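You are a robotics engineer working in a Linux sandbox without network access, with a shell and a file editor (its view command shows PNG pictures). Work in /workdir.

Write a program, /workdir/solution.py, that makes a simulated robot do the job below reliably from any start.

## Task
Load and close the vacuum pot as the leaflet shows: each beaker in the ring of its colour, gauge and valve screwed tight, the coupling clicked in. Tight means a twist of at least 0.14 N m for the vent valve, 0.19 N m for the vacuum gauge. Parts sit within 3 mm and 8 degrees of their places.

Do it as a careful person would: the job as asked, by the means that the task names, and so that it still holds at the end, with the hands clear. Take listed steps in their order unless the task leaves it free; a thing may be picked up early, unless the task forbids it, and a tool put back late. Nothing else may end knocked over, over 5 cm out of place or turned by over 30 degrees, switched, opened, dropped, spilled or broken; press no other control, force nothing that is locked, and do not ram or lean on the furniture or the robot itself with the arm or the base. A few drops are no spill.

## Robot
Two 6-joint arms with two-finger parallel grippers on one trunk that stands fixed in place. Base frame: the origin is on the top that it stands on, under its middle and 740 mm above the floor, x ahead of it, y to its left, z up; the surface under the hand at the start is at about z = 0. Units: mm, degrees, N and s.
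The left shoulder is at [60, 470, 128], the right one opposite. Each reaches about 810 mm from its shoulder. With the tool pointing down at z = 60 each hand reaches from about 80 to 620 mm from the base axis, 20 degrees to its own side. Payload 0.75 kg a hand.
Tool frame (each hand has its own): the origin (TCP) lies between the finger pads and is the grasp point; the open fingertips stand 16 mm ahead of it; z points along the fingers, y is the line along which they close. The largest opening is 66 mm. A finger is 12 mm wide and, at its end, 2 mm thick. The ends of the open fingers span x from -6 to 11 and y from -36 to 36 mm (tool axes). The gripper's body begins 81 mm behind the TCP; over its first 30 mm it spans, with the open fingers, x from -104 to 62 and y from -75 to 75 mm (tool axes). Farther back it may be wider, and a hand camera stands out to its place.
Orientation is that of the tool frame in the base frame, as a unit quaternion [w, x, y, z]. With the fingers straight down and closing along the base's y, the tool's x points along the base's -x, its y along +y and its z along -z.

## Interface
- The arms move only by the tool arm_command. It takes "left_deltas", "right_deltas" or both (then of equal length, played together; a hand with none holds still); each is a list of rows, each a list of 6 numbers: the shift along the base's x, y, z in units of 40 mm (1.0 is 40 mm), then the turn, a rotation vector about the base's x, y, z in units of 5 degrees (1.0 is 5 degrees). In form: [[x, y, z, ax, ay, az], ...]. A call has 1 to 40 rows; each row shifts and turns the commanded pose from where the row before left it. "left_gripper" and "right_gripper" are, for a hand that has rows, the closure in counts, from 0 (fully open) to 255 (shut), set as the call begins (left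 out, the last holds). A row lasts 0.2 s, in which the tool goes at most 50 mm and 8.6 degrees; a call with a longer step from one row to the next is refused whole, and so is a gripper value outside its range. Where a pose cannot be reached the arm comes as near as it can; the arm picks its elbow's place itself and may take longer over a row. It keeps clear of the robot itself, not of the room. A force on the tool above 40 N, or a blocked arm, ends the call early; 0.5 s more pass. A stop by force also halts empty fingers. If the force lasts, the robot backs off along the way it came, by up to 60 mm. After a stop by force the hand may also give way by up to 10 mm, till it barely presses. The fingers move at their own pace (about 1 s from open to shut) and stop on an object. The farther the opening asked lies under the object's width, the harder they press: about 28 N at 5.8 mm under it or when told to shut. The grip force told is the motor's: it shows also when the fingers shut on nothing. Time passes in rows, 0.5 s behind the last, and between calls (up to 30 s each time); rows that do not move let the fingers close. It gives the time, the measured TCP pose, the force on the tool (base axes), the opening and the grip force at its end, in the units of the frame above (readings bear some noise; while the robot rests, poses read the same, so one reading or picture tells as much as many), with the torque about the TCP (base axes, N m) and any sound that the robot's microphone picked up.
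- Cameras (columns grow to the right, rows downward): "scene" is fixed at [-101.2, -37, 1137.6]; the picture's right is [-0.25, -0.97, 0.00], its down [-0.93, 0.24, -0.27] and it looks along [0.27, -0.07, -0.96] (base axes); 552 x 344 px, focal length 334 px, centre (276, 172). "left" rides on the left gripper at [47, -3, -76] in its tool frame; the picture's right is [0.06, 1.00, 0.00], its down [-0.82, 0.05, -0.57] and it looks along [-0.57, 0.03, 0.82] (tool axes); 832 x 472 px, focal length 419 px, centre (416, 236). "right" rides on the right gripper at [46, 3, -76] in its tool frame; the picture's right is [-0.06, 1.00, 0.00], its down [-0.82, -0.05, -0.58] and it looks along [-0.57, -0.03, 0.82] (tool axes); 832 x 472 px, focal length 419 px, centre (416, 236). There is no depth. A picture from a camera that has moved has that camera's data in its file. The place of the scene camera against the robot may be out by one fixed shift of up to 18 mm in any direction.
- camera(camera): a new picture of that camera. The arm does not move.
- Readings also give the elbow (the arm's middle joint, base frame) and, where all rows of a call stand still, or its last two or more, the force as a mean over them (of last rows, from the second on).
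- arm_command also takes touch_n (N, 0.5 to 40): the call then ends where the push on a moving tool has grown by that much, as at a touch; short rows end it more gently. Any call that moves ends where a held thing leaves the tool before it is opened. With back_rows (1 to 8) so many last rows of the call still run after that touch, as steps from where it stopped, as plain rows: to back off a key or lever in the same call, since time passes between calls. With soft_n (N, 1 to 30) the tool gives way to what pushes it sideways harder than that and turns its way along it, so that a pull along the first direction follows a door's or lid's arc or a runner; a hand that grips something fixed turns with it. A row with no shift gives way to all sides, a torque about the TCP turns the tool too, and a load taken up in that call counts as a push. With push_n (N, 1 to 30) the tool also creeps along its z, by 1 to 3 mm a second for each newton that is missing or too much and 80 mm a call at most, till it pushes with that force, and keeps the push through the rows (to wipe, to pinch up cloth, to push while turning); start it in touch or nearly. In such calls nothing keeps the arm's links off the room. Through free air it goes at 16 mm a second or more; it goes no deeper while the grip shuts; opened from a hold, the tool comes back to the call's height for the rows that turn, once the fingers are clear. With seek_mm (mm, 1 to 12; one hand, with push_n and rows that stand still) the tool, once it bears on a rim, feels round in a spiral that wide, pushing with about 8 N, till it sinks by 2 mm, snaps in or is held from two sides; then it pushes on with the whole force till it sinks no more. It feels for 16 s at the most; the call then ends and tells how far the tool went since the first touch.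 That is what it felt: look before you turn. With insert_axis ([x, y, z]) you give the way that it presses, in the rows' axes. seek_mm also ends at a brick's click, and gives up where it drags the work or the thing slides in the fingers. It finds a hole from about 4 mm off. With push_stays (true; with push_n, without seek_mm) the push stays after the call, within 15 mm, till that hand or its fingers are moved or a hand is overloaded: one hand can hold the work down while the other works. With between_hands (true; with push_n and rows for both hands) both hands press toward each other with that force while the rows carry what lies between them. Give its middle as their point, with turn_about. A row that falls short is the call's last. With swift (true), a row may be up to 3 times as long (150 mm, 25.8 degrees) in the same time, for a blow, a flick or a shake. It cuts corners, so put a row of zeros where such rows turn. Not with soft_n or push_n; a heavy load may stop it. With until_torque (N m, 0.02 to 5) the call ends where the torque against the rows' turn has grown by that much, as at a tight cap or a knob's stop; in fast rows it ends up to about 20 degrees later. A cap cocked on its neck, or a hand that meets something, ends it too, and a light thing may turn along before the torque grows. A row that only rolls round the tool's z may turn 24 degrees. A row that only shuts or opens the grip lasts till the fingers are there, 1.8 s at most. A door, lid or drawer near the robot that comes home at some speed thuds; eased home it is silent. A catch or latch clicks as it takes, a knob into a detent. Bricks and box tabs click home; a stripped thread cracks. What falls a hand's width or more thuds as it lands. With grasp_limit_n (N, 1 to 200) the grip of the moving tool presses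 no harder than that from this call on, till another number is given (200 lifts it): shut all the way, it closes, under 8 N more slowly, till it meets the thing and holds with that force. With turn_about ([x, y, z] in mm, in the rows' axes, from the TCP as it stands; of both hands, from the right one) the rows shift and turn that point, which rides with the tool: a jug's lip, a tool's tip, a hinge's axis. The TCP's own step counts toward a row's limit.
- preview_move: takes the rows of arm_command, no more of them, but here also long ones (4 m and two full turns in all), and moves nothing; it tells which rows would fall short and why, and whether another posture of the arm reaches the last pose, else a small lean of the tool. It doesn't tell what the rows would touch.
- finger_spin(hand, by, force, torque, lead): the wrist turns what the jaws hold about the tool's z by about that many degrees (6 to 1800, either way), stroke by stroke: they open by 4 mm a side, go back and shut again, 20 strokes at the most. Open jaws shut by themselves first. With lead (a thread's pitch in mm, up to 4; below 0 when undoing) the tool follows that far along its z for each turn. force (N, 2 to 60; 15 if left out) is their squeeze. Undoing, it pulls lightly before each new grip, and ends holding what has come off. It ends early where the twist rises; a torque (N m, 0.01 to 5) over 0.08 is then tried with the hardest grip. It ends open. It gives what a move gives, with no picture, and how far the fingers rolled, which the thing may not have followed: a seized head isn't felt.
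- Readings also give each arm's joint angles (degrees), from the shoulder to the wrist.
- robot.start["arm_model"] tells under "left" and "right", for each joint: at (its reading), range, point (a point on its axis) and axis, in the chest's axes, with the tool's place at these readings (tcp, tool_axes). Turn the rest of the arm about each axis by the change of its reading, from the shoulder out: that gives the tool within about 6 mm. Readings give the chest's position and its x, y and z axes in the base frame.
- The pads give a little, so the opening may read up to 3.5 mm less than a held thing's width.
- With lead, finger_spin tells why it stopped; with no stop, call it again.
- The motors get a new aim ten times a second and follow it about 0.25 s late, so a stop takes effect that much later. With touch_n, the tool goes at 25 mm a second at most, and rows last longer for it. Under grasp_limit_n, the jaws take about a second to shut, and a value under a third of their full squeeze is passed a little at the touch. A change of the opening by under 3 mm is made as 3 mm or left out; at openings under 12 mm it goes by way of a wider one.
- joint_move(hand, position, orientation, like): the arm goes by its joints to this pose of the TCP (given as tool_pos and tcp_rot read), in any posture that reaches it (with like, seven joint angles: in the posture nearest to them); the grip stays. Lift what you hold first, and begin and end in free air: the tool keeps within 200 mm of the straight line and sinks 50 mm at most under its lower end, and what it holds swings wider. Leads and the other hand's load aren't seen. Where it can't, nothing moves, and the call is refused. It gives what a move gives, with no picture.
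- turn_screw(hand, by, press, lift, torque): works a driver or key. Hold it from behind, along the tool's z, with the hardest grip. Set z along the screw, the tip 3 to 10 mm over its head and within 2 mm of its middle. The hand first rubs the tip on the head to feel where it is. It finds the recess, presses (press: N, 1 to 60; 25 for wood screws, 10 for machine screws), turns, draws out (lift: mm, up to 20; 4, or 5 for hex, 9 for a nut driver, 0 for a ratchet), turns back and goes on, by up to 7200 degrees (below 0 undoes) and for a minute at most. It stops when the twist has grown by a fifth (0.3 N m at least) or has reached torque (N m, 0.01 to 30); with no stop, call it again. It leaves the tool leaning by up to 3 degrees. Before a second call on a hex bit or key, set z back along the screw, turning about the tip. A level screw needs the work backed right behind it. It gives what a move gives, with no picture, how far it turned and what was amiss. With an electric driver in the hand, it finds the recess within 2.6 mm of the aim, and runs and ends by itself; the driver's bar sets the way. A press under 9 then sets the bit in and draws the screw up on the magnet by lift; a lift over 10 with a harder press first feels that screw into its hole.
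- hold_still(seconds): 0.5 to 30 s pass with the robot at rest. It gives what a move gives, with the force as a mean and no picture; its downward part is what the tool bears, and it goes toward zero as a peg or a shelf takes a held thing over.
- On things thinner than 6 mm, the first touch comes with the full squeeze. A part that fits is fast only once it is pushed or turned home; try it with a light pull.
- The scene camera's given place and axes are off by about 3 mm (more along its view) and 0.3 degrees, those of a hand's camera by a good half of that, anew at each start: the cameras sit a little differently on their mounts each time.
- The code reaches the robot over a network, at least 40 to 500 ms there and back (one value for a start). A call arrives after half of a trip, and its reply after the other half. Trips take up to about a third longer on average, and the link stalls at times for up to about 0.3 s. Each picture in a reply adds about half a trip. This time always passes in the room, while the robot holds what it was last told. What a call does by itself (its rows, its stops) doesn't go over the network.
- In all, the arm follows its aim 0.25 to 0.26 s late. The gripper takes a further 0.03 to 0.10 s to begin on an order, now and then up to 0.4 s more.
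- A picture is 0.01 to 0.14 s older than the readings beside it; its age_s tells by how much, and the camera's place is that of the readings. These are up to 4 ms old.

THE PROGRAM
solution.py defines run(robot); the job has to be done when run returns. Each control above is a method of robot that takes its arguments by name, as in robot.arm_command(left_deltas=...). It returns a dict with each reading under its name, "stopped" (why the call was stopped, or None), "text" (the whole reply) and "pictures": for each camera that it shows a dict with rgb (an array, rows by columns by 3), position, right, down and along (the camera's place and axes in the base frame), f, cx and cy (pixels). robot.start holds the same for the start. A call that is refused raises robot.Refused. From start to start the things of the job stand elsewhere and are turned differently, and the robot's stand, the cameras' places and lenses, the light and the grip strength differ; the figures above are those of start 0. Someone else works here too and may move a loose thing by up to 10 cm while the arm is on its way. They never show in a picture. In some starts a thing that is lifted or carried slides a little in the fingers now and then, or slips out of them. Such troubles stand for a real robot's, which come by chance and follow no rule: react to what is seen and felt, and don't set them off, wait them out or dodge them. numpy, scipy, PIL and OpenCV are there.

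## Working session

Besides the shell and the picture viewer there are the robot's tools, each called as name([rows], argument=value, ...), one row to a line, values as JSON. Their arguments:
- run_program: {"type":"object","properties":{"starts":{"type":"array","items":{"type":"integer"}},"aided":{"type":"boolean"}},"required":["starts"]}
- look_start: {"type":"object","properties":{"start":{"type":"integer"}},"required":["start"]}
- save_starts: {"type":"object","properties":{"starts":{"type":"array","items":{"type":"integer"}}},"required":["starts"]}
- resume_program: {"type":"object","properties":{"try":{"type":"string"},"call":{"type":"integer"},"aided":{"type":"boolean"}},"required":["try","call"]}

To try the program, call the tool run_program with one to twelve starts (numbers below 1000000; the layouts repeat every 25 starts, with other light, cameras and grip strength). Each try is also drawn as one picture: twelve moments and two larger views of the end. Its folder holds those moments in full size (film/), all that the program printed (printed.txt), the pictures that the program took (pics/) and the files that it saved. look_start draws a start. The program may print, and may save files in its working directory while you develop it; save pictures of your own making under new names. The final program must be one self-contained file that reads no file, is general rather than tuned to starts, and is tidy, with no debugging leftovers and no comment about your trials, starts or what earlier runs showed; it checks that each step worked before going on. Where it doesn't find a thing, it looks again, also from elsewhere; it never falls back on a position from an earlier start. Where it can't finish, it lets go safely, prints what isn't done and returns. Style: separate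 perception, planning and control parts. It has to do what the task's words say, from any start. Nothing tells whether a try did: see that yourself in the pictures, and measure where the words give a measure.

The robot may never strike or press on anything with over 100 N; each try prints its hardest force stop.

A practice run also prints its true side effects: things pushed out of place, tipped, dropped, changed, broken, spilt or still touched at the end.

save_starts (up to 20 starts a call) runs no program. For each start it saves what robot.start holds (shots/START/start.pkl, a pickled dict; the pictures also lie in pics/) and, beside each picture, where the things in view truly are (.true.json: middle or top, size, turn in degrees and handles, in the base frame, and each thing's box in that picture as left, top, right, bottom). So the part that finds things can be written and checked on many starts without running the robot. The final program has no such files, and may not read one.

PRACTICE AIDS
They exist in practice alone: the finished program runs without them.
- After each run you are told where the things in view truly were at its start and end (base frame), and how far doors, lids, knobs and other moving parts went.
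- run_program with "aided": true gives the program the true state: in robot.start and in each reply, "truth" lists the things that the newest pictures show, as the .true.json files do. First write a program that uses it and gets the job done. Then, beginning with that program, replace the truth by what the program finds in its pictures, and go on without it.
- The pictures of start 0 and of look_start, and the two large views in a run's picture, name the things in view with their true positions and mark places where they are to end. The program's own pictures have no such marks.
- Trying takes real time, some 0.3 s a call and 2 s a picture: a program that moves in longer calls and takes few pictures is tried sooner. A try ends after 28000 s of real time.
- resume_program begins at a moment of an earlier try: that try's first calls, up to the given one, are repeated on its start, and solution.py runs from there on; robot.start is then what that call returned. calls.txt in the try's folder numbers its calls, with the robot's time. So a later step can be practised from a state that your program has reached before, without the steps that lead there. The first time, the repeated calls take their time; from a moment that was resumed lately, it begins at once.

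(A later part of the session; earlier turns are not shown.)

```bash
cd /workdir; cat src/25_scene.py
```

```text
# --------------------------------------------------------------------------------------
# Perception: where the things are
# --------------------------------------------------------------------------------------

def motions(offsets):
    """Poses of shifts and rotation vectors, six numbers each."""
    offsets = np.asarray(offsets, float)
    result = np.tile(np.eye(4), offsets.shape[:-1] + (1, 1))
    result[..., :3, :3] = Rotation.from_rotvec(np.radians(offsets[..., 3:])).as_matrix()
    result[..., :3, 3] = offsets[..., :3]
    return result


def offset_between(first, second):
    return pose_error(np.eye(4), inverse(first) @ second)


def variances(sideways, height, tilt, yaw):
    return np.diag(np.square([sideways, sideways, height, tilt, tilt, yaw], dtype=float))


def in_grip(along_pads, across_pads, swing, twist):
    """Covariance, in the tool's frame, of a thing that slides, swings and twists between the pads."""
    return np.diag(np.square([0.6 * along_pads, across_pads, along_pads, 0.25 * swing, swing, twist], dtype=float))


def carried(place):
    """How small motions of a frame show as motions of something fixed to it at `place`."""
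    back = place[:3, :3].T
    return np.block([[back, back @ np.radians(np.cross(place[:3, 3], np.eye(3)))], [np.zeros((3, 3)), back]])


SEARCH_REACH = 190.0
STANDING = variances(2, 0.1, 0.05, 2)
MISLAID = variances(30, 0.1, 0.05, 30)


def grid(*axes):
    return np.array(np.meshgrid(*axes, indexing="ij"), float).reshape(len(axes), -1).T


def steps_within(reach, step):
    count = int(np.ceil(reach / step))
    return np.arange(-count, count + 1) * step


def upright(place, z):
    return pose([place[0, 3], place[1, 3], z], about_z(yaw_of(place)))


class Thing:
    """Something on the table. Its `place` is given against the tool of the arm that holds it (`holder`), or
    against the thing that it has been put on (`base`), or else in the base frame."""

    def __init__(self, name, shape, foot_z):
        self.name, self.shape, self.foot_z = name, shape, foot_z
        self.place = pose([0, 0, foot_z])
        self.holder = self.base = None
        self.known = False

    @property
    def pose(self):
        if self.holder:
            return self.holder.tool @ self.place
        return self.base.pose @ self.place if self.base else self.place

    @property
    def stack(self):
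        """The thing itself and all that it rests on."""
        return [self] + (self.base.stack if self.base else [])

    @property
    def position(self):
        return self.pose[:3, 3]

    def rides_with(self, picture):
        """Whether it is held by the hand whose camera took the picture."""
        return self.holder is not None and self.holder.calibration is picture.calibration

    def seen_from(self, picture):
        """Its pose in a picture's camera frame."""
        if self.rides_with(picture):
            return inverse(picture.calibration.camera_in_tool()) @ self.place
        return inverse(picture.camera) @ self.pose

    def pixel_size(self, picture):
        """How many mm a pixel spans at its top."""
        return np.linalg.norm(apply(self.seen_from(picture), [0, 0, self.shape.height])) / picture.focal


class Sighting:
    """A shape fitted to the edges of one picture.

    `seen` is its pose in the camera's frame; an offset d from there has the log likelihood
    pull.d - d.information.d / 2. `support` is the share of its edges in view that the picture bears out.
    """

    def __init__(self, picture, outline, start, prior, window):
        self.picture, self.seen = picture, start
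        self.information, self.pull = np.zeros((6, 6)), np.zeros(6)
        self.support = self.count = 0
        points, tangents, numbers = outline
        stiffness = np.linalg.inv(prior)
        for width in np.r_[np.geomspace(window, 2.0, 2 + int(window / 2)), 2.0]:
            shown = picture.shows(apply(self.seen, points))
            if shown.sum() < 12:
                self.support = 0
                return
            self._refine(points[shown], tangents[shown], numbers[shown], width, start, stiffness)

    def _refine(self, points, tangents, numbers, window, start, stiffness):
        """One robust step. Each edge has an offset of its own, for errors of the model and for blur."""
        picture, rotation = self.picture, self.seen[:3, :3]
        placed = apply(self.seen, points)
        normals = picture.normals(placed, tangents @ rotation.T)
        misfit, quality = picture.edges_near(picture.project(placed), normals, window)
        scale = picture.focal / placed[:, 2:]
        outward = scale * np.c_[normals, -(normals * placed[:, :2]).sum(axis=1) / placed[:, 2]] @ rotation
        own = numbers[:, None] == np.unique(numbers)
        slopes = np.c_[outward, np.radians(np.cross(points, outward)), own]
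        restraint = np.diag(np.r_[np.zeros(6), 1 / (0.25 ** 2 + (0.12 * (scale.T @ own)[0] / own.sum(axis=0)) ** 2)])
        prior = np.pad(stiffness, (0, own.shape[1]))
        drift = np.pad(offset_between(start, self.seen), (0, own.shape[1]))
        noise, step = window / 4, np.zeros(slopes.shape[1])
        for _ in range(4):
            weights = quality / (noise ** 2 + (misfit - slopes @ step) ** 2)
            normal = slopes.T @ (weights[:, None] * slopes) + restraint
            step = np.linalg.solve(normal + prior, slopes.T @ (weights * misfit) - prior @ drift)
        self.seen = self.seen @ motions(step[:6])
        self.information = normal[:6, :6] - normal[:6, 6:] @ np.linalg.solve(normal[6:, 6:], normal[6:, :6])
        self.pull = stiffness @ (drift + step)[:6]
        self.count = len(points)
        self.support = float(np.mean((quality > 0) & (np.abs(misfit - slopes @ step) < 0.8)))
        self.detail = numbers, misfit - slopes[:, :6] @ step[:6], quality, scale[:, 0], picture.project(placed), normals


class Scene:
    """A Kalman filter over the errors of both arms and the places of all things."""

    GATE = 30.0
    NOISE = variances(0.15, 0.25, 0.15, 0.15)

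    def __init__(self, calibrations, things):
        self.calibrations, self.things = list(calibrations), list(things)
        sizes = [len(Calibration.SPREAD)] * len(self.calibrations) + [6] * len(self.things)
        self.slots = {member: slice(end - size, end)
                      for member, size, end in zip(self.calibrations + self.things, sizes, np.cumsum(sizes))}
        self.covariance = np.zeros((sum(sizes), sum(sizes)))
        self.dice = np.random.default_rng(0)
        for calibration in self.calibrations:
            self.forget(calibration, np.diag(Calibration.SPREAD ** 2))

    def forget(self, member, covariance):
        """Keep the estimate of an arm's errors or of a thing's place, but start its uncertainty afresh."""
        slot = self.slots[member]
        self.covariance[slot, :] = self.covariance[:, slot] = 0
        self.covariance[slot, slot] = covariance

    def loosen(self, thing, covariance):
        """Allow for a motion of a thing: in its own frame or, if it is held, in the tool's."""
        frame = carried(thing.place) if thing.holder else np.eye(6)
        self.covariance[self.slots[thing], self.slots[thing]] += frame @ covariance @ frame.T

    def put(self, thing, place, covariance, holder=None, base=None):
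        thing.place, thing.holder, thing.base, thing.known = place, holder, base, True
        self.forget(thing, 0)
        self.loosen(thing, covariance)

    def slopes(self, thing, picture):
        """How the thing's pose in a picture depends on the state."""
        seen = thing.seen_from(picture)
        slopes = np.zeros((6, len(self.covariance)))
        for member in thing.stack:
            slopes[:, self.slots[member]] = carried(inverse(member.pose) @ thing.pose)
        for calibration in {picture.calibration, thing.holder.calibration if thing.holder else picture.calibration}:
            for index, errors in enumerate(np.eye(len(Calibration.SPREAD)) * 1e-3):
                calibration.errors += errors
                slopes[:, self.slots[calibration].start + index] = offset_between(seen, thing.seen_from(picture)) / 1e-3
                calibration.errors -= errors
        return slopes

    def uncertainty(self, thing, picture):
        slopes = self.slopes(thing, picture)
        return slopes @ self.covariance @ slopes.T + self.NOISE

    def fuse(self, thing, sighting, roughness=1.0):
        """Take a sighting in, unless it is too surprising; returns how surprising it is."""
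        slopes = self.slopes(thing, sighting.picture)
        shared = self.covariance @ slopes.T
        expected = slopes @ shared + self.NOISE * roughness ** 2
        information = sighting.information
        predicted = offset_between(sighting.seen, thing.seen_from(sighting.picture))
        gain = np.linalg.inv(np.eye(6) + information @ expected)
        force = gain @ (sighting.pull - information @ predicted)
        final = predicted + expected @ force
        surprise = final @ information @ final - 2 * sighting.pull @ final + force @ expected @ force
        if surprise < self.GATE:
            change = shared @ force
            self.covariance -= shared @ gain @ information @ shared.T
            self.covariance = (self.covariance + self.covariance.T) / 2
            for calibration in self.calibrations:
                calibration.errors += change[self.slots[calibration]]
            for other in self.things:
                other.place = other.place @ motions(change[self.slots[other]])
        return surprise

    def hidden(self, thing, seen, points, picture):
        """Which points of a thing, at the pose `seen`, lie behind itself or another thing."""
        hidden = thing.shape.hides(points, inverse(seen)[:3, 3])
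        for other in self.things:
            if other.known and other is not thing:
                to_other = inverse(other.seen_from(picture))
                hidden |= other.shape.hides(apply(to_other @ seen, points), to_other[:3, 3])
        return hidden

    def fit(self, thing, picture, seen, prior, window):
        points, tangents, numbers = thing.shape.outline(inverse(seen)[:3, 3])
        open_view = ~self.hidden(thing, seen, points, picture)
        if open_view.sum() < 12:
            open_view[:] = False
        return Sighting(picture, (points[open_view], tangents[open_view], numbers[open_view]), seen, prior, window)

    def match(self, thing, picture, poses, blur):
        """How well the picture's edges and colours go with the thing at each of many poses in the camera's frame."""
        shape, middle = thing.shape, poses[len(poses) // 2]
        points, tangents = shape.sketch
        kept = ~shape.hides(points, inverse(middle)[:3, 3])
        rotations = poses[:, :3, :3].transpose(0, 2, 1).astype(np.float32)
        origins = poses[:, None, :3, 3].astype(np.float32)
        placed = points[kept].astype(np.float32) @ rotations + origins
        normals = picture.normals(placed, tangents[kept].astype(np.float32) @ rotations)
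        field = sample(picture.map("edges", blur), picture.project(placed))
        scores = np.mean(field[..., 0] * (normals[..., 0] ** 2 - normals[..., 1] ** 2)
                         + field[..., 1] * 2 * normals[..., 0] * normals[..., 1], axis=1)
        for colour, patch in shape.patches:
            pixels = picture.project(patch.astype(np.float32) @ rotations + origins)
            scores += 0.6 / len(shape.patches) * sample(picture.map(colour, blur), pixels).mean(axis=1)
        return scores

    def search(self, thing, pictures, reach, turning=0.0):
        """The offsets from its place, within `reach` and `turning`, at which the thing matches the pictures best."""
        views = [(picture, thing.seen_from(picture)) for picture in pictures]
        pixel = min(thing.pixel_size(picture) for picture in pictures)
        deviations = np.sqrt(np.diag(self.uncertainty(thing, pictures[0])))
        rise, tilt = deviations[2], deviations[3:5].max()
        rises = [0.0] if rise * thing.shape.radius < 500 * pixel ** 2 else [-1.3 * rise, 0.0, 1.3 * rise]

        def scores(offsets, step):
            blur, poses = float(np.ceil(1.1 * step / pixel)) / 2, motions(offsets)
            return sum(self.match(thing, picture, seen @ poses, blur) for picture, seen in views)

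        def refine(peak):
            for scale in (1.0, 0.7, 0.45, 0.3):
                fineness = max(scale * step, 2 * pixel)
                if thing.shape.keyed and scale in (1.0, 0.45):
                    near = grid(*peak[:5], steps_within(turning, fineness))
                    peak = near[np.argmax(scores(near, fineness))]
                ray = inverse(views[0][1] @ motions(peak))[:3, 3]
                draws = scale * self.dice.normal(size=(150, 6)) * [step / 2, step / 2, rise, tilt, tilt, step * thing.shape.keyed]
                draws[:, :2] += draws[:, 2:3] * np.clip(ray[:2] / ray[2], -2, 2)
                near = peak + np.vstack([np.zeros(6), draws])
                rated = scores(near, fineness)
                peak = near[np.argmax(rated)]
            return rated.max(), peak

        step = max(4 * pixel, reach / (50 if thing.shape.radius < 50 else 32))
        offsets = grid(steps_within(reach, step), steps_within(reach, step), rises, 0, 0, 0)
        offsets = offsets[self.is_vacant(thing, apply(thing.pose, offsets[:, :3]))]
        coarse, found = scores(offsets, step) if len(offsets) else np.zeros(1), []
        least = max(0.6 * coarse.max(), 0.02)
        while len(found) < 5 and coarse.max() > least:
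            peak = offsets[np.argmax(coarse)]
            coarse[np.hypot(*(offsets - peak)[:, :2].T) < 2.5 * step] = -np.inf
            found.append(refine(peak))
        found.sort(key=lambda candidate: -candidate[0])
        return [peak for score, peak in found if score >= 0.8 * found[0][0]]

    def search_grip(self, thing, picture, spread):
        """The offsets, drawn from the uncertainty of a held thing's place, at which it matches the picture best."""
        seen, root = thing.seen_from(picture), np.linalg.cholesky(spread)

        def ranked(centre, scale, count, blur):
            offsets = centre + scale * self.dice.normal(size=(count, 6)) @ root.T
            return offsets[np.argsort(-self.match(thing, picture, seen @ motions(offsets), blur))]

        peaks = ranked(np.zeros(6), 1.2, 3000, 3.0)[:16:2]
        for scale, blur in ((0.3, 2.0), (0.15, 1.5), (0.07, 1.0)):
            peaks = [ranked(peak, scale, 120, blur)[0] for peak in peaks]
        return [np.zeros(6)] + peaks

    def is_vacant(self, thing, positions):
        """Whether no other thing of a like size is known to stand at each of the positions."""
        vacant = np.ones(len(positions), bool)
        for other in self.things:
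            if other.known and other is not thing and max(other.shape.radius, thing.shape.radius) < 30:
                apart = positions - other.position
                vacant &= (np.hypot(apart[:, 0], apart[:, 1]) > other.shape.radius) | (np.abs(apart[:, 2]) > 30)
        return vacant

    def sight(self, thing, picture, reach=0.0, turning=0.0):
        """Fit the thing where it is expected, or within `reach` of there; None if it does not show."""
        seen, spread = thing.seen_from(picture), self.uncertainty(thing, picture)
        pixel = thing.pixel_size(picture)
        deviations = np.sqrt(np.diag(spread))
        reach, turning = max(reach, 3 * deviations[:2].max()), max(turning, min(3 * deviations[5], 180))
        blur = np.hypot(0.5 * deviations[2], thing.shape.radius * np.radians(deviations[3:5].max())) / pixel
        if thing.holder and max(reach, 3 * deviations[2]) > 6 * pixel:
            offsets = self.search_grip(thing, picture, spread)
        elif reach > 3 * pixel and not thing.holder:
            offsets = self.search(thing, [picture], reach, turning)
        else:
            offsets = [np.zeros(6)]
        support, share = (0.55, 0.15) if reach > 6 else (0.42, 0.05)
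        if thing.rides_with(picture):
            support = 0.6 if reach > 6 else 0.67
        prior = spread + variances(3 * pixel, 0.1, 0.1, 1.5)
        windows = [3.5] if blur < 1.5 else [3.5, 7.0]
        fits = [self.fit(thing, picture, seen @ motions(offset), prior, window) for offset in offsets for window in windows]
        fits = [fit for fit in fits if fit.support > support and fit.count >= max(20, share * thing.shape.size)]
        return max(fits, key=lambda fit: fit.support * fit.count ** 0.5, default=None)

    def observe(self, thing, picture):
        """Refine a known thing's place, and the arm's errors, by a picture; returns whether it showed there."""
        sighting = self.sight(thing, picture)
        return sighting is not None and self.fuse(thing, sighting) < self.GATE

    def track(self, things, pictures, drifts):
        """Observe things that rest on one another, allowing ever more drift; returns whether any of them showed."""
        covariance = self.covariance.copy()
        for drift in drifts:
            for thing in things:
                self.loosen(thing, drift)
            if any([self.observe(thing, picture) for thing in things for picture in pictures]):
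                return True
        self.covariance = covariance
        return False

    def calibrate(self, anchor, pictures):
        """A first estimate of an arm's errors from one large thing, which may be moved between two pictures."""
        calibration, height = pictures[0].calibration, anchor.place[2, 3]
        sightings = []
        for picture in pictures:
            sighting = self.sight(anchor, picture, SEARCH_REACH, 40 if sightings else 180)
            if sighting and sighting.support > 0.6:
                sightings.append(sighting)
                anchor.place = upright(picture.camera @ sighting.seen, height)
        if len(sightings) < 4:
            return False

        def explain(moved_at):
            calibration.errors[:] = 0
            for roughness in (20, 6, 4):
                self.forget(calibration, np.diag(Calibration.SPREAD ** 2))
                cost = 8.0 if moved_at else 0.0
                for number, sighting in enumerate(sightings):
                    if number in (0, moved_at):
                        self.put(anchor, upright(sighting.picture.camera @ sighting.seen, height), MISLAID)
                    cost += min(self.fuse(anchor, sighting, roughness), self.GATE)
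            return cost + np.sum((calibration.errors / Calibration.SPREAD) ** 2)

        explain(min(range(len(sightings)), key=explain))
        return True

    def discover(self, thing, pictures, reach):
        """Look for a standing thing, with all that it rests on, within `reach` of its place in several pictures at once."""
        bottom, origin = thing.stack[-1], thing.pose
        place = bottom.place
        for offset in self.search(thing, pictures, reach, 180):
            bottom.place = upright(origin @ motions(offset) @ inverse(origin) @ place, place[2, 3])
            if any(self.sight(thing, picture) for picture in pictures):
                return True
        bottom.place = place
        return False

    def reconcile(self, pictures, roughness):
        """Estimate everything afresh from pictures of standing things, starting from what is known so far."""
        things = [thing for thing in self.things if thing.known]
        sightings = [(thing, self.sight(thing, picture)) for picture in pictures for thing in things]
        sightings = sorted((pair for pair in sightings if pair[1]), key=lambda pair: -pair[1].support * pair[1].count)
        for calibration in self.calibrations:
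            self.forget(calibration, np.diag(Calibration.SPREAD ** 2))
        for thing in things:
            self.put(thing, upright(thing.place, thing.foot_z), MISLAID)
        for thing, sighting in sightings:
            self.fuse(thing, sighting, roughness)

    def resin_brightness(self, beaker, picture):
        """Log brightness of the resin in a beaker, leaving out glare; NaN where it does not show."""
        seen = beaker.seen_from(picture)
        shown = picture.shows(apply(seen, RESIN)) & ~self.hidden(beaker, seen, RESIN + [0, 0, 0.5], picture)
        if shown.mean() < 0.5:
            return np.nan
        return np.percentile(sample(picture.tones(), picture.project(apply(seen, RESIN[shown]))[None])[0, :, 2], 30)
```

```bash
cd /workdir; cat src/30_control.py src/40_plan.py
```

```text
# --------------------------------------------------------------------------------------
# Control
# --------------------------------------------------------------------------------------

FULL_OPENING = 66.0
FIRM = 200.0


def read_joints(reply, side):
    """The six joint angles, refined by the more finely told TCP pose."""
    told = np.delete(np.array(reply[side + "_joint angles"], float), 2)
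    w, x, y, z = reply[side + "_tcp_rot"]
    tool = pose(reply[side + "_tool_pos"], Rotation.from_quat([x, y, z, w]).as_matrix())
    nominal = forward(side, told)[0]
    weights = 1 / np.array([0.1, 0.1, 0.1, 0.06, 0.06, 0.06])
    slopes = weights[:, None] * jacobian(side, told, nominal[:3, 3])
    misfit = weights * pose_error(nominal, tool)
    return told + np.linalg.solve(slopes.T @ slopes + np.eye(6) / 0.04 ** 2, slopes.T @ misfit)


class Arm:
    """One arm, steered in true coordinates.

    Each joint sags under gravity and sticks within a dead band round its aim. The arm's
    aim is therefore set ahead of the wanted angles by the expected lag.
    """

    GIVE = np.array([0.0, 0.185, 0.1, 1.2, 1.2, 0.0])
    LOADED = np.array([0.0, 1.0, 1.0, 0.0, 0.0, 0.0])
    JUMP = np.array([0.08, 0.15, 0.12, 0.12, 0.13, 0.12])

    def __init__(self, robot, side):
        self.robot = robot
        self.side = side
        self.calibration = Calibration(side)
        self.load = 0.0
        self.bias = np.zeros(6)
        self._read(robot.start)
        self.calibration.read_mount(self.joints, camera_pose(robot.start["pictures"][side]))
        self._take_aim()

    @property
    def tool(self):
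        return self.calibration.tool(self.joints)

    @property
    def rolled(self):
        """How far the wrist is rolled clockwise, as seen from above."""
        return self.joints[5] * MIRROR[self.side]

    def _order(self, control, **arguments):
        try:
            reply = control(**arguments)
        except self.robot.Refused as refusal:
            raise Setback(f"the {self.side} arm refused a move: {refusal}") from refusal
        self._read(reply)
        return reply

    def _read(self, reply):
        self.joints = read_joints(reply, self.side)
        self.force = np.array(reply[self.side + "_ft_force"], float)
        self.twist = float(reply[self.side + "_ft_torque"][2])
        self.opening = float(reply[self.side + "_gripper_width"])
        self.squeeze = float(reply[self.side + "_finger_force"])
        self.report = reply["text"]

    def _take_aim(self):
        """Give the arm a known aim at the place where it stands."""
        self.aim, self.drive = self.joints + self._lag(self.joints)[0], np.zeros(6)
        tool = forward(self.side, self.aim)[0]
        x, y, z, w = Rotation.from_matrix(tool[:3, :3]).as_quat()
        self._order(self.robot.joint_move, hand=self.side, position=tool[:3, 3].tolist(), orientation=[w, x, y, z])

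    def _lag(self, joints, push=0.0):
        """Middle and half width of each joint's dead band, while the tool presses down with `push`."""
        tool, points, axes = forward(self.side, joints)
        masses = ((1, 0.79, 0.25 * points[1] + 0.75 * points[2]), (2, 0.74, 0.37 * points[2] + 0.63 * points[3]),
                  (5, 0.8, apply(tool, [15, 0, -115])), (5, self.load - push / 9.81, tool[:3, 3]))
        torques = sum((np.arange(6) <= link) * (np.cross(centre - points, [0, 0, -9.81e-3 * mass]) * axes).sum(axis=1)
                      for link, mass, centre in masses)
        return self.bias - self.GIVE * torques, np.array([0.16, 0.55 + 0.055 * abs(torques[1]), 0.42, 0.18, 0.22, 0.18])

    def _play(self, aims, opening=None, row_turn=8.3, **options):
        """Play the joint aims as rows."""
        rows = []
        last = forward(self.side, self.aim)[0]
        for aim in aims:
            following = forward(self.side, aim)[0]
            step = pose_error(last, following)
            parts = int(max(np.linalg.norm(step[:3]) / 48, np.linalg.norm(step[3:]) / row_turn)) + 1
            rows += [(step / parts / [40, 40, 40, 5, 5, 5]).tolist()] * parts
            last = following
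        if opening is not None:
            options[self.side + "_gripper"] = int(round(255 * (1 - np.clip(opening / FULL_OPENING, 0, 1))))
        for first in range(0, len(rows), 40):
            reply = self._order(self.robot.arm_command, **{self.side + "_deltas": rows[first:first + 40]}, **options)
            if reply["stopped"]:
                self.aim, self.drive = self.joints.copy(), np.zeros(6)
                raise Setback(f"the {self.side} arm was stopped: {reply['stopped']}")
            if "out of reach" in self.report:
                self._take_aim()
                raise Setback(f"the {self.side} arm fell short of its aim")
        self.aim = np.array(aims[-1])

    def _follow(self, path, free=True):
        """Lead the joints along a path, allowing for sag and dead bands.

        The dead bands of shoulder and elbow are wide and roughly known, so their short steps start from
        the lag that they have. A move in `free` air tells where the dead bands truly lie.
        """
        start, start_lag, start_drive = self.joints, self.aim - self.joints, self.drive
        start_middle = self._lag(start)[0]
        reached, drive, travel, aims = start.copy(), start_drive * self.LOADED, np.zeros(6), []
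        for joints in path:
            moving = np.abs(joints - reached) > 0.03
            drive[moving] = np.sign(joints - reached)[moving]
            travel[moving] += np.abs(joints - reached)[moving]
            reached[moving] = joints[moving]
            middle, half = self._lag(joints)
            near = start_lag + middle - start_middle + 0.7 * half * (drive - start_drive)
            share = self.LOADED * np.exp(-(travel / 0.6) ** 2)
            aims.append(reached + share * near + (1 - share) * (middle + drive * half))
        self._play(aims + aims[-1:])
        moved = self.joints - start
        if np.abs(self.joints - reached).max() > 6:
            raise Setback(f"the {self.side} arm did not get where it was sent")
        self.drive = drive * np.where((np.abs(moved) < 0.04) & (travel > 0.04), 0.7, 1.0)
        if free:
            expected = middle + half * np.where(travel > 0.6, drive, np.sign(moved))
            self.bias += 0.2 * (np.abs(moved) > 0.12) * np.clip(self.aim - self.joints - expected, -0.6, 0.6)

    def snap(self):
        """A picture from the arm at rest, whose camera pose is also the best reading of the joints."""
        if self.drive.any():
            self.relax()
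        shot = self.robot.camera(camera=self.side)["pictures"][self.side]
        self.calibration.read_mount(self.joints, camera_pose(shot))
        self.joints = self.calibration.joints_behind(camera_pose(shot))
        return Picture(shot, self.calibration, self.opening)

    def reaches(self, goal):
        return within_range(self.calibration.joints(goal))

    def is_free(self, goal):
        """Whether the arm can get to a pose without meeting the robot itself."""
        if not self.reaches(goal):
            return False
        joints = self.calibration.joints(goal)
        middle, half = self._lag(joints)
        step = pose_error(forward(self.side, self.aim)[0], forward(self.side, joints + middle + half * np.sign(joints - self.joints))[0])
        reply = self.robot.preview_move(**{self.side + "_deltas": [(step / [40, 40, 40, 5, 5, 5]).tolist()]})
        return "fall short" not in reply["text"]

    def move(self, goal, speed=35.0, free=True):
        """Go to a pose in a straight line, easing in and out; `speed` is in mm a row."""
        if not self.reaches(goal):
            raise Setback(f"the {self.side} arm cannot reach {np.round(goal[:3, 3])}")
        start, swing = self.tool[:3, 3], self.calibration.joints(goal) - self.joints
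        rows = int(1.5 * max(np.linalg.norm(goal[:3, 3] - start), np.abs(swing).max() * 4.5) / speed) + 1
        phase = np.arange(1, rows + 1) / rows
        path = [self.calibration.joints(pose(start + (goal[:3, 3] - start) * part,
                                             self.calibration.tool(self.joints + swing * part)[:3, :3]))
                for part in phase ** 2 * (3 - 2 * phase)]
        self._follow(path, free)

    def nudge(self, goal, slack, point=(0, 0, 0), free=True):
        """A small move made with as few joints as will do, since each joint that moves adds its own jump.

        `slack` is what may be off: sideways and in height (mm), in tilt and in heading (degrees).
        """
        weights = 1 / np.array(slack, float)[[0, 0, 1, 2, 2, 3]]
        error = weights * pose_error(self.tool, goal, point)
        place = apply(forward(self.side, self.joints)[0], point)
        slopes = weights[:, None] * jacobian(self.side, self.joints, place)
        scatter = (self.JUMP * np.linalg.norm(slopes, axis=0)) ** 2
        options = []
        for used in itertools.product(*[(0.0, 1.0)] * 5, [float(abs(error[5]) > 0.5)]):
            step = np.linalg.lstsq(slopes * used, error, rcond=None)[0]
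            if np.abs(step).max() > 0.03:
                options.append((np.sum((error - slopes @ step) ** 2) + scatter @ used, step))
        if options:
            self._follow([self.joints + min(options, key=lambda option: option[0])[1]], free)

    def lifted(self, tool, height):
        """The pose raised to a height, and drawn in towards the shoulder as far as the arm's reach demands."""
        via = at_height(tool, max(height, tool[2, 3]))
        inward = -2 * direction(azimuth(self.side, via[:3, 3]))
        return next(filter(self.reaches, (shifted(via, inward * steps) for steps in range(25))), via)

    def is_near(self, goal):
        return np.linalg.norm((goal - self.tool)[:2, 3]) < 15 and abs(wrap(heading_of(goal) - heading_of(self.tool))) < 20

    def travel(self, goal, height, speed=35.0):
        """Rise to `height`, cross over and come down to a pose."""
        if not self.is_near(goal):
            for end in (self.tool, goal):
                if end[2, 3] < height - 5:
                    self.move(self.lifted(end, height), speed)
        self.move(goal, speed)

    def is_at(self, goal, slack, point=(0, 0, 0)):
        error = pose_error(self.tool, goal, point)
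        sizes = np.hypot(*error[:2]), abs(error[2]), np.hypot(*error[3:5]), abs(error[5])
        return bool(np.all(np.less(sizes, slack)))

    def settle(self, goal, slack, point=(0, 0, 0), tries=10):
        for _ in range(tries):
            if self.is_at(goal, slack, point):
                return
            self.nudge(goal, slack, point)

    def relax(self, rows=1, **options):
        """Put the aim in the middle of the dead bands, where the arm neither pushes nor creeps."""
        self._play([self.joints + self._lag(self.joints)[0]] * rows, **options)
        self.drive = np.zeros(6)

    def grip(self, opening, limit=FIRM):
        self.relax(1 if opening else 3, opening=opening, grasp_limit_n=limit)

    def above(self, goal, height):
        """The pose from which sinking by `height` leads to the goal."""
        joints = self.calibration.joints(goal)
        return self.calibration.tool(joints + np.eye(6)[1] * height / jacobian(self.side, joints, goal[:3, 3])[2, 1])

    def sink(self, depth, lead):
        """Feel downwards by the shoulder alone, until the tool is `depth` lower or trails its aim by `lead`."""
        middle, half = self._lag(self.joints)
        aim, top = self.joints + middle + 0.8 * half * np.eye(6)[1], self.tool[2, 3]
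        mm_per_degree = -jacobian(self.side, self.joints, self.tool[:3, 3])[2, 1]
        trailing = -0.5 * half[1] * mm_per_degree
        while top - self.tool[2, 3] < depth and trailing < lead:
            before = self.tool[2, 3]
            aim = aim + np.eye(6)[1] * 1.3 / mm_per_degree
            self._play([aim])
            sunk = before - self.tool[2, 3]
            trailing = max(trailing + 1.3 - sunk, 0 if sunk > 0.6 else -np.inf)
        self.drive = np.eye(6)[1]

    def back_off(self, height):
        """Rise by the shoulder alone, which keeps the tool from scraping sideways."""
        self.relax()
        goal = self.tool[2, 3] + height
        for _ in range(3):
            if self.tool[2, 3] < goal - 1.5:
                self._follow([self.calibration.joints(self.above(self.tool, goal - self.tool[2, 3]))], free=False)

    def press(self, force):
        """Press straight down from where the tool stands."""
        way = np.linalg.solve(jacobian(self.side, self.joints, self.tool[:3, 3]), [0, 0, -1, 0, 0, 0])
        middle, half = self._lag(self.joints, force)
        self.drive = np.clip(way / 0.03, -1, 1) * [0, 1, 1, 0, 0, 0]
        self._play([self.joints + middle + self.drive * half] * 2)

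    def roll(self, angle, sink=0.0):
        """Roll the wrist clockwise, as seen from above, while the aim sinks by `sink`."""
        rows = int(abs(angle) / 22) + 1
        lowered = solve_joints(self.side, shifted(forward(self.side, self.aim)[0], [0, 0, -sink]))
        change = np.r_[(lowered - self.aim)[:5], angle * MIRROR[self.side]]
        self.drive[5] = np.sign(change[5])
        self._play([self.aim + change * (row + 1) / rows for row in range(rows)], row_turn=23.5)


# --------------------------------------------------------------------------------------
# Planning: views, grasps and seats
# --------------------------------------------------------------------------------------

TRAVEL_HEIGHT = 195.0

# Views that cover the right arm's half of the table: target, heading, pitch, distance. The left arm's are mirrored.
SURVEY = [((150, -280, 10), -90, 0, 300), ((170, -280, 10), -40, 15, 280), ((150, -260, 10), 0, -10, 330),
          ((150, -240, 10), 60, -20, 330), ((190, -20, 40), 70, -10, 290), ((190, -20, 40), 120, -5, 260),
          ((120, -240, 10), 135, 0, 300), ((120, -260, 10), 190, -10, 320)]


def view_pose(arm, target, heading, pitch, distance):
    """The tool pose at which the camera looks at a target from a distance."""
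    tool = tool_pose([0, 0, 0], heading, pitch)
    camera = tool @ arm.calibration.camera_in_tool()
    return shifted(tool, target - apply(camera, [0, 0, distance]))


def survey_poses(arm, turned=0.0):
    sign = MIRROR[arm.side]
    views = (view_pose(arm, np.multiply(target, [1, sign, 1]), sign * (heading + turned), pitch, distance)
             for target, heading, pitch, distance in SURVEY)
    return list(filter(arm.reaches, views))


def poses_showing(arm, position, count):
    """Those survey poses, in their order, that have a position nearest to the middle of the picture."""
    def off_centre(tool):
        seen = apply(inverse(tool @ arm.calibration.camera_in_tool()), position)
        return np.arctan2(np.hypot(seen[0] / 1.5, seen[1]), seen[2])

    poses = survey_poses(arm)
    return [poses[index] for index in sorted(np.argsort([off_centre(tool) for tool in poses])[:count])]


def rest_pose(side):
    return tool_pose([230, -330 * MIRROR[side], 250], 30 * MIRROR[side])


def watch_pose(side, pot):
    """From where a free hand looks on, clear of the other hand at work over the pot."""
    return tool_pose(pot.position + [-15, -220 * MIRROR[side], 145], 86 * MIRROR[side], 30)


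def finger_room(tool, opening, neighbours):
    """How near the open fingers come to other things."""
    fingers = apply(tool, [[0, sign * (opening / 2 + 6), 0] for sign in (1, -1)])[:, :2]
    return min((np.linalg.norm(fingers - other.position[:2], axis=1).min() - other.shape.radius
                for other in neighbours), default=np.inf)


class Part:
    """A thing, how it is gripped and where the leaflet wants it: at `seat` in the frame of the thing `base`.

    The TCP grips `grip_height` over the part's foot, where the part is `width` wide. On its way down to
    the seat the part is lined up at each of the `stages`, which are heights over the seat. A fitting is
    `engaged` once it stays in its port by itself, and `fastened` once it is tight or has clicked.
    """

    grip_height = width = opening = 0.0
    release_opening = None
    grip_force = FIRM
    weight = 0.0
    stages = ()
    watched = False
    slack = (0.8, 2.0, 1.0, 8.0)
    tolerance = 2.8
    unsteady = in_grip(0.8, 0.8, 1.5, 2.0)
    sagging = in_grip(1.2, 0.2, 1.5, 0.5)

    def __init__(self, thing, base, seat):
        self.thing, self.base, self.seat = thing, base, pose(seat)
        self.arm = self.picked_at = None
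        self.engaged = self.fastened = self.placed = False

    def target(self, lift=0.0):
        return shifted(self.base.pose @ self.seat, [0, 0, lift])

    def misplacement(self):
        """How far the part is from its seat, in mm, and in degrees of tilt or, if that matters, of turn."""
        offset = offset_between(self.target(), self.thing.pose)
        return np.linalg.norm(offset[:3]), np.linalg.norm(offset[3:] * [1, 1, self.thing.shape.keyed])

    def grip_point(self):
        return apply(self.thing.pose, [0, 0, self.grip_height])

    def grasps(self, side, neighbours):
        """Tool poses for gripping the part, the best first."""
        middle = azimuth(side, self.thing.position)
        tools = [tool_pose(self.grip_point(), middle + turned * MIRROR[side]) for turned in (0, -20, 20, -40, 40, -60, 60, -80, 80)]
        return sorted(tools, key=lambda tool: -min(finger_room(tool, self.opening, neighbours), 15))

    def headings(self, side):
        """Headings for the hand that puts a round part down, the best first."""
        return [azimuth(side, self.target()[:3, 3])]

    def holding_pose(self, arm, place, heading):
        """The tool pose that has the held part at `place`; a round part is turned to give the tool a heading."""
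        tool = place @ inverse(self.thing.place)
        if self.thing.shape.keyed:
            return tool
        return place @ pose([0, 0, 0], about_z(heading - heading_of(tool))) @ inverse(self.thing.place)


class Carrier(Part):
    grip_height, width, opening, weight = 46.0, 15.0, 40.0, 0.1
    stages = (80.0, 44.0)
    watched = True
    slack = (0.6, 2.0, 0.8, 0.5)

    def grasps(self, side, neighbours):
        """The post is gripped so that the hand looks away from its shoulder once the notch is at the rib."""
        heading = azimuth(side, self.base.position) + yaw_of(self.thing.pose) - yaw_of(self.target())
        return [tool_pose(self.grip_point(), heading + turned * MIRROR[side]) for turned in (20, 0, 45, -45, 90, -90)]


class Beaker(Part):
    grip_height, width, opening, release_opening, grip_force, weight = 48.0, 36.5, 54.0, 48.0, 15.0, 0.05
    stages = (72.0, 19.0)

    def headings(self, side):
        """The fingers close across the line to the carrier's post, where they have most room."""
        outward = bearing(self.target()[:3, 3] - self.base.position)
        return sorted((outward, outward + 180), key=lambda heading: abs(wrap(heading - super(Beaker, self).headings(side)[0])))


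class Ring(Part):
    grip_height, width, opening, release_opening, weight = 21.0, 8.8, 30.0, 20.0, 0.06
    stages = (30.0, 11.0)
    watched = True
    slack = (0.7, 2.0, 0.7, 8.0)
    unsteady = in_grip(1.0, 0.8, 3.0, 4.0)

    def grasps(self, side, neighbours):
        """By its wall, on the side away from the robot."""
        return [tool_pose(self.grip_point() + 87 * direction((heading - 90) * MIRROR[side]), heading * MIRROR[side])
                for heading in (90, 60, 30, 0)]

    def headings(self, side):
        return [heading * MIRROR[side] for heading in (90, 60, 30, 0)]


class Lid(Part):
    grip_height, width, opening, weight = 44.0, 21.9, 44.0, 0.4
    stages = (30.0, 17.0)
    watched = True
    slack = (0.7, 2.0, 0.7, 1.0)

    def grasps(self, side, neighbours):
        return [tool_pose(self.grip_point(), yaw_of(self.thing.pose) + 90 * MIRROR[side])]


class Fitting(Part):
    """It goes into a port of the lid: `depth` deep when home, and FREE_DEPTH deep without turning or pushing."""

    FREE_DEPTH = 4.0
    depth = 0.0
    slack, last_slack = (0.8, 2.0, 1.2, 8.0), (0.45, 3.0, 2.2, 12.0)
    unsteady = in_grip(0.4, 0.5, 1.2, 0.1)
    sagging = in_grip(0.2, 0.1, 0.5, 0.1)

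    def __init__(self, thing, lid, port):
        super().__init__(thing, lid, [0, port, LID.height - self.depth])

    def insertion(self):
        """How deep its foot is in the port."""
        return self.target(self.depth)[2, 3] - self.thing.position[2]


class PortSearch:
    """Where to try a fitting next, as an offset from the place at which the camera shows its port."""

    PLAY = 0.9

    def __init__(self):
        self.spots = grid(steps_within(3, 0.25), steps_within(3, 0.25), 0)
        self.chances = np.exp(-np.linalg.norm(self.spots, axis=1) / 0.6)
        self.swerves = [np.zeros(3)]

    def _near(self, offset):
        return np.hypot(*(self.spots - offset)[:, :2].T) < self.PLAY

    def aim(self):
        """The likeliest spot, less what the arm tends to swerve on its way down."""
        return max(self.spots, key=lambda spot: self.chances[self._near(spot)].sum()) - np.mean(self.swerves, axis=0)

    def missed(self, landing):
        self.swerves.append((landing - self.aim()) * [1, 1, 0])
        self.chances[self._near(landing)] *= 0.2


class Threaded(Fitting):
    """It is screwed in by TURN degrees, in strokes that make use of the wrist's range."""

    PITCH, TURN, STROKE = 1.5, 1440.0, 320.0
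    depth = 10.0
    running_force = tight = 0.0

    def __init__(self, thing, lid, port):
        super().__init__(thing, lid, port)
        self.turned, self.twists = 0.0, []

    def tightness(self):
        """The last twists felt, beyond the friction of the first ones, as a multiple of what counts as tight."""
        if len(self.twists) < 2:
            return 0.0
        friction = np.median(self.twists[:5]) if len(self.twists) > 4 else 0.15
        return (np.mean(self.twists[-2:]) - min(friction, 0.15)) / self.tight

    def stroke_start(self, side):
        """The heading from which the wrist can turn a whole stroke."""
        return azimuth(side, self.target()[:3, 3]) + self.STROKE / 2

    def regrip_pose(self, side):
        """Round the fitting as it stands, at the height that its turns so far have brought it to."""
        point = self.target(self.grip_height + self.PITCH * max(self.TURN - self.turned, 0) / 360)[:3, 3]
        return tool_pose([*self.grip_point()[:2], point[2]], self.stroke_start(side))

    def headings(self, side):
        """Looking across the lid's bar, the camera sees the ports on both sides of the fingers."""
        return [yaw_of(self.base.pose) + 180, self.stroke_start(side)]


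class Gauge(Threaded):
    grip_height, width, opening, release_opening, weight = 37.0, 44.7, 66.0, 57.0, 0.08
    running_force, tight = 6.0, 0.19


class Valve(Threaded):
    grip_height, width, opening, release_opening, weight = 38.0, 24.5, 44.0, 36.0, 0.04
    running_force, tight = 11.0, 0.14


class Coupling(Fitting):
    """It is carried by its sleeve, and pushed home by fingers that close on its barb and bear on the sleeve."""

    BARB_HEIGHT, BARB_WIDTH = 53.0, 8.5
    grip_height, width, opening, release_opening, weight = 32.5, 16.5, 32.0, 25.0, 0.03
    depth = 14.0

    def regrip_pose(self, side):
        port = self.target()[:3, 3]
        return tool_pose([*port[:2], self.thing.position[2] + self.BARB_HEIGHT], azimuth(side, port))

    def grasps(self, side, neighbours):
        """Close to the shoulder the hand has to lean outwards and grip with the near edge of its pads."""
        outward = azimuth(side, self.thing.position)
        return [tool_pose(self.grip_point() + offset * direction(outward), outward - 10 * MIRROR[side], -15)
                for offset in (4, 5.5, 7, 8.5)]

    def headings(self, side):
        return [super().headings(side)[0] + turned * MIRROR[side] for turned in (10, -10)]
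```

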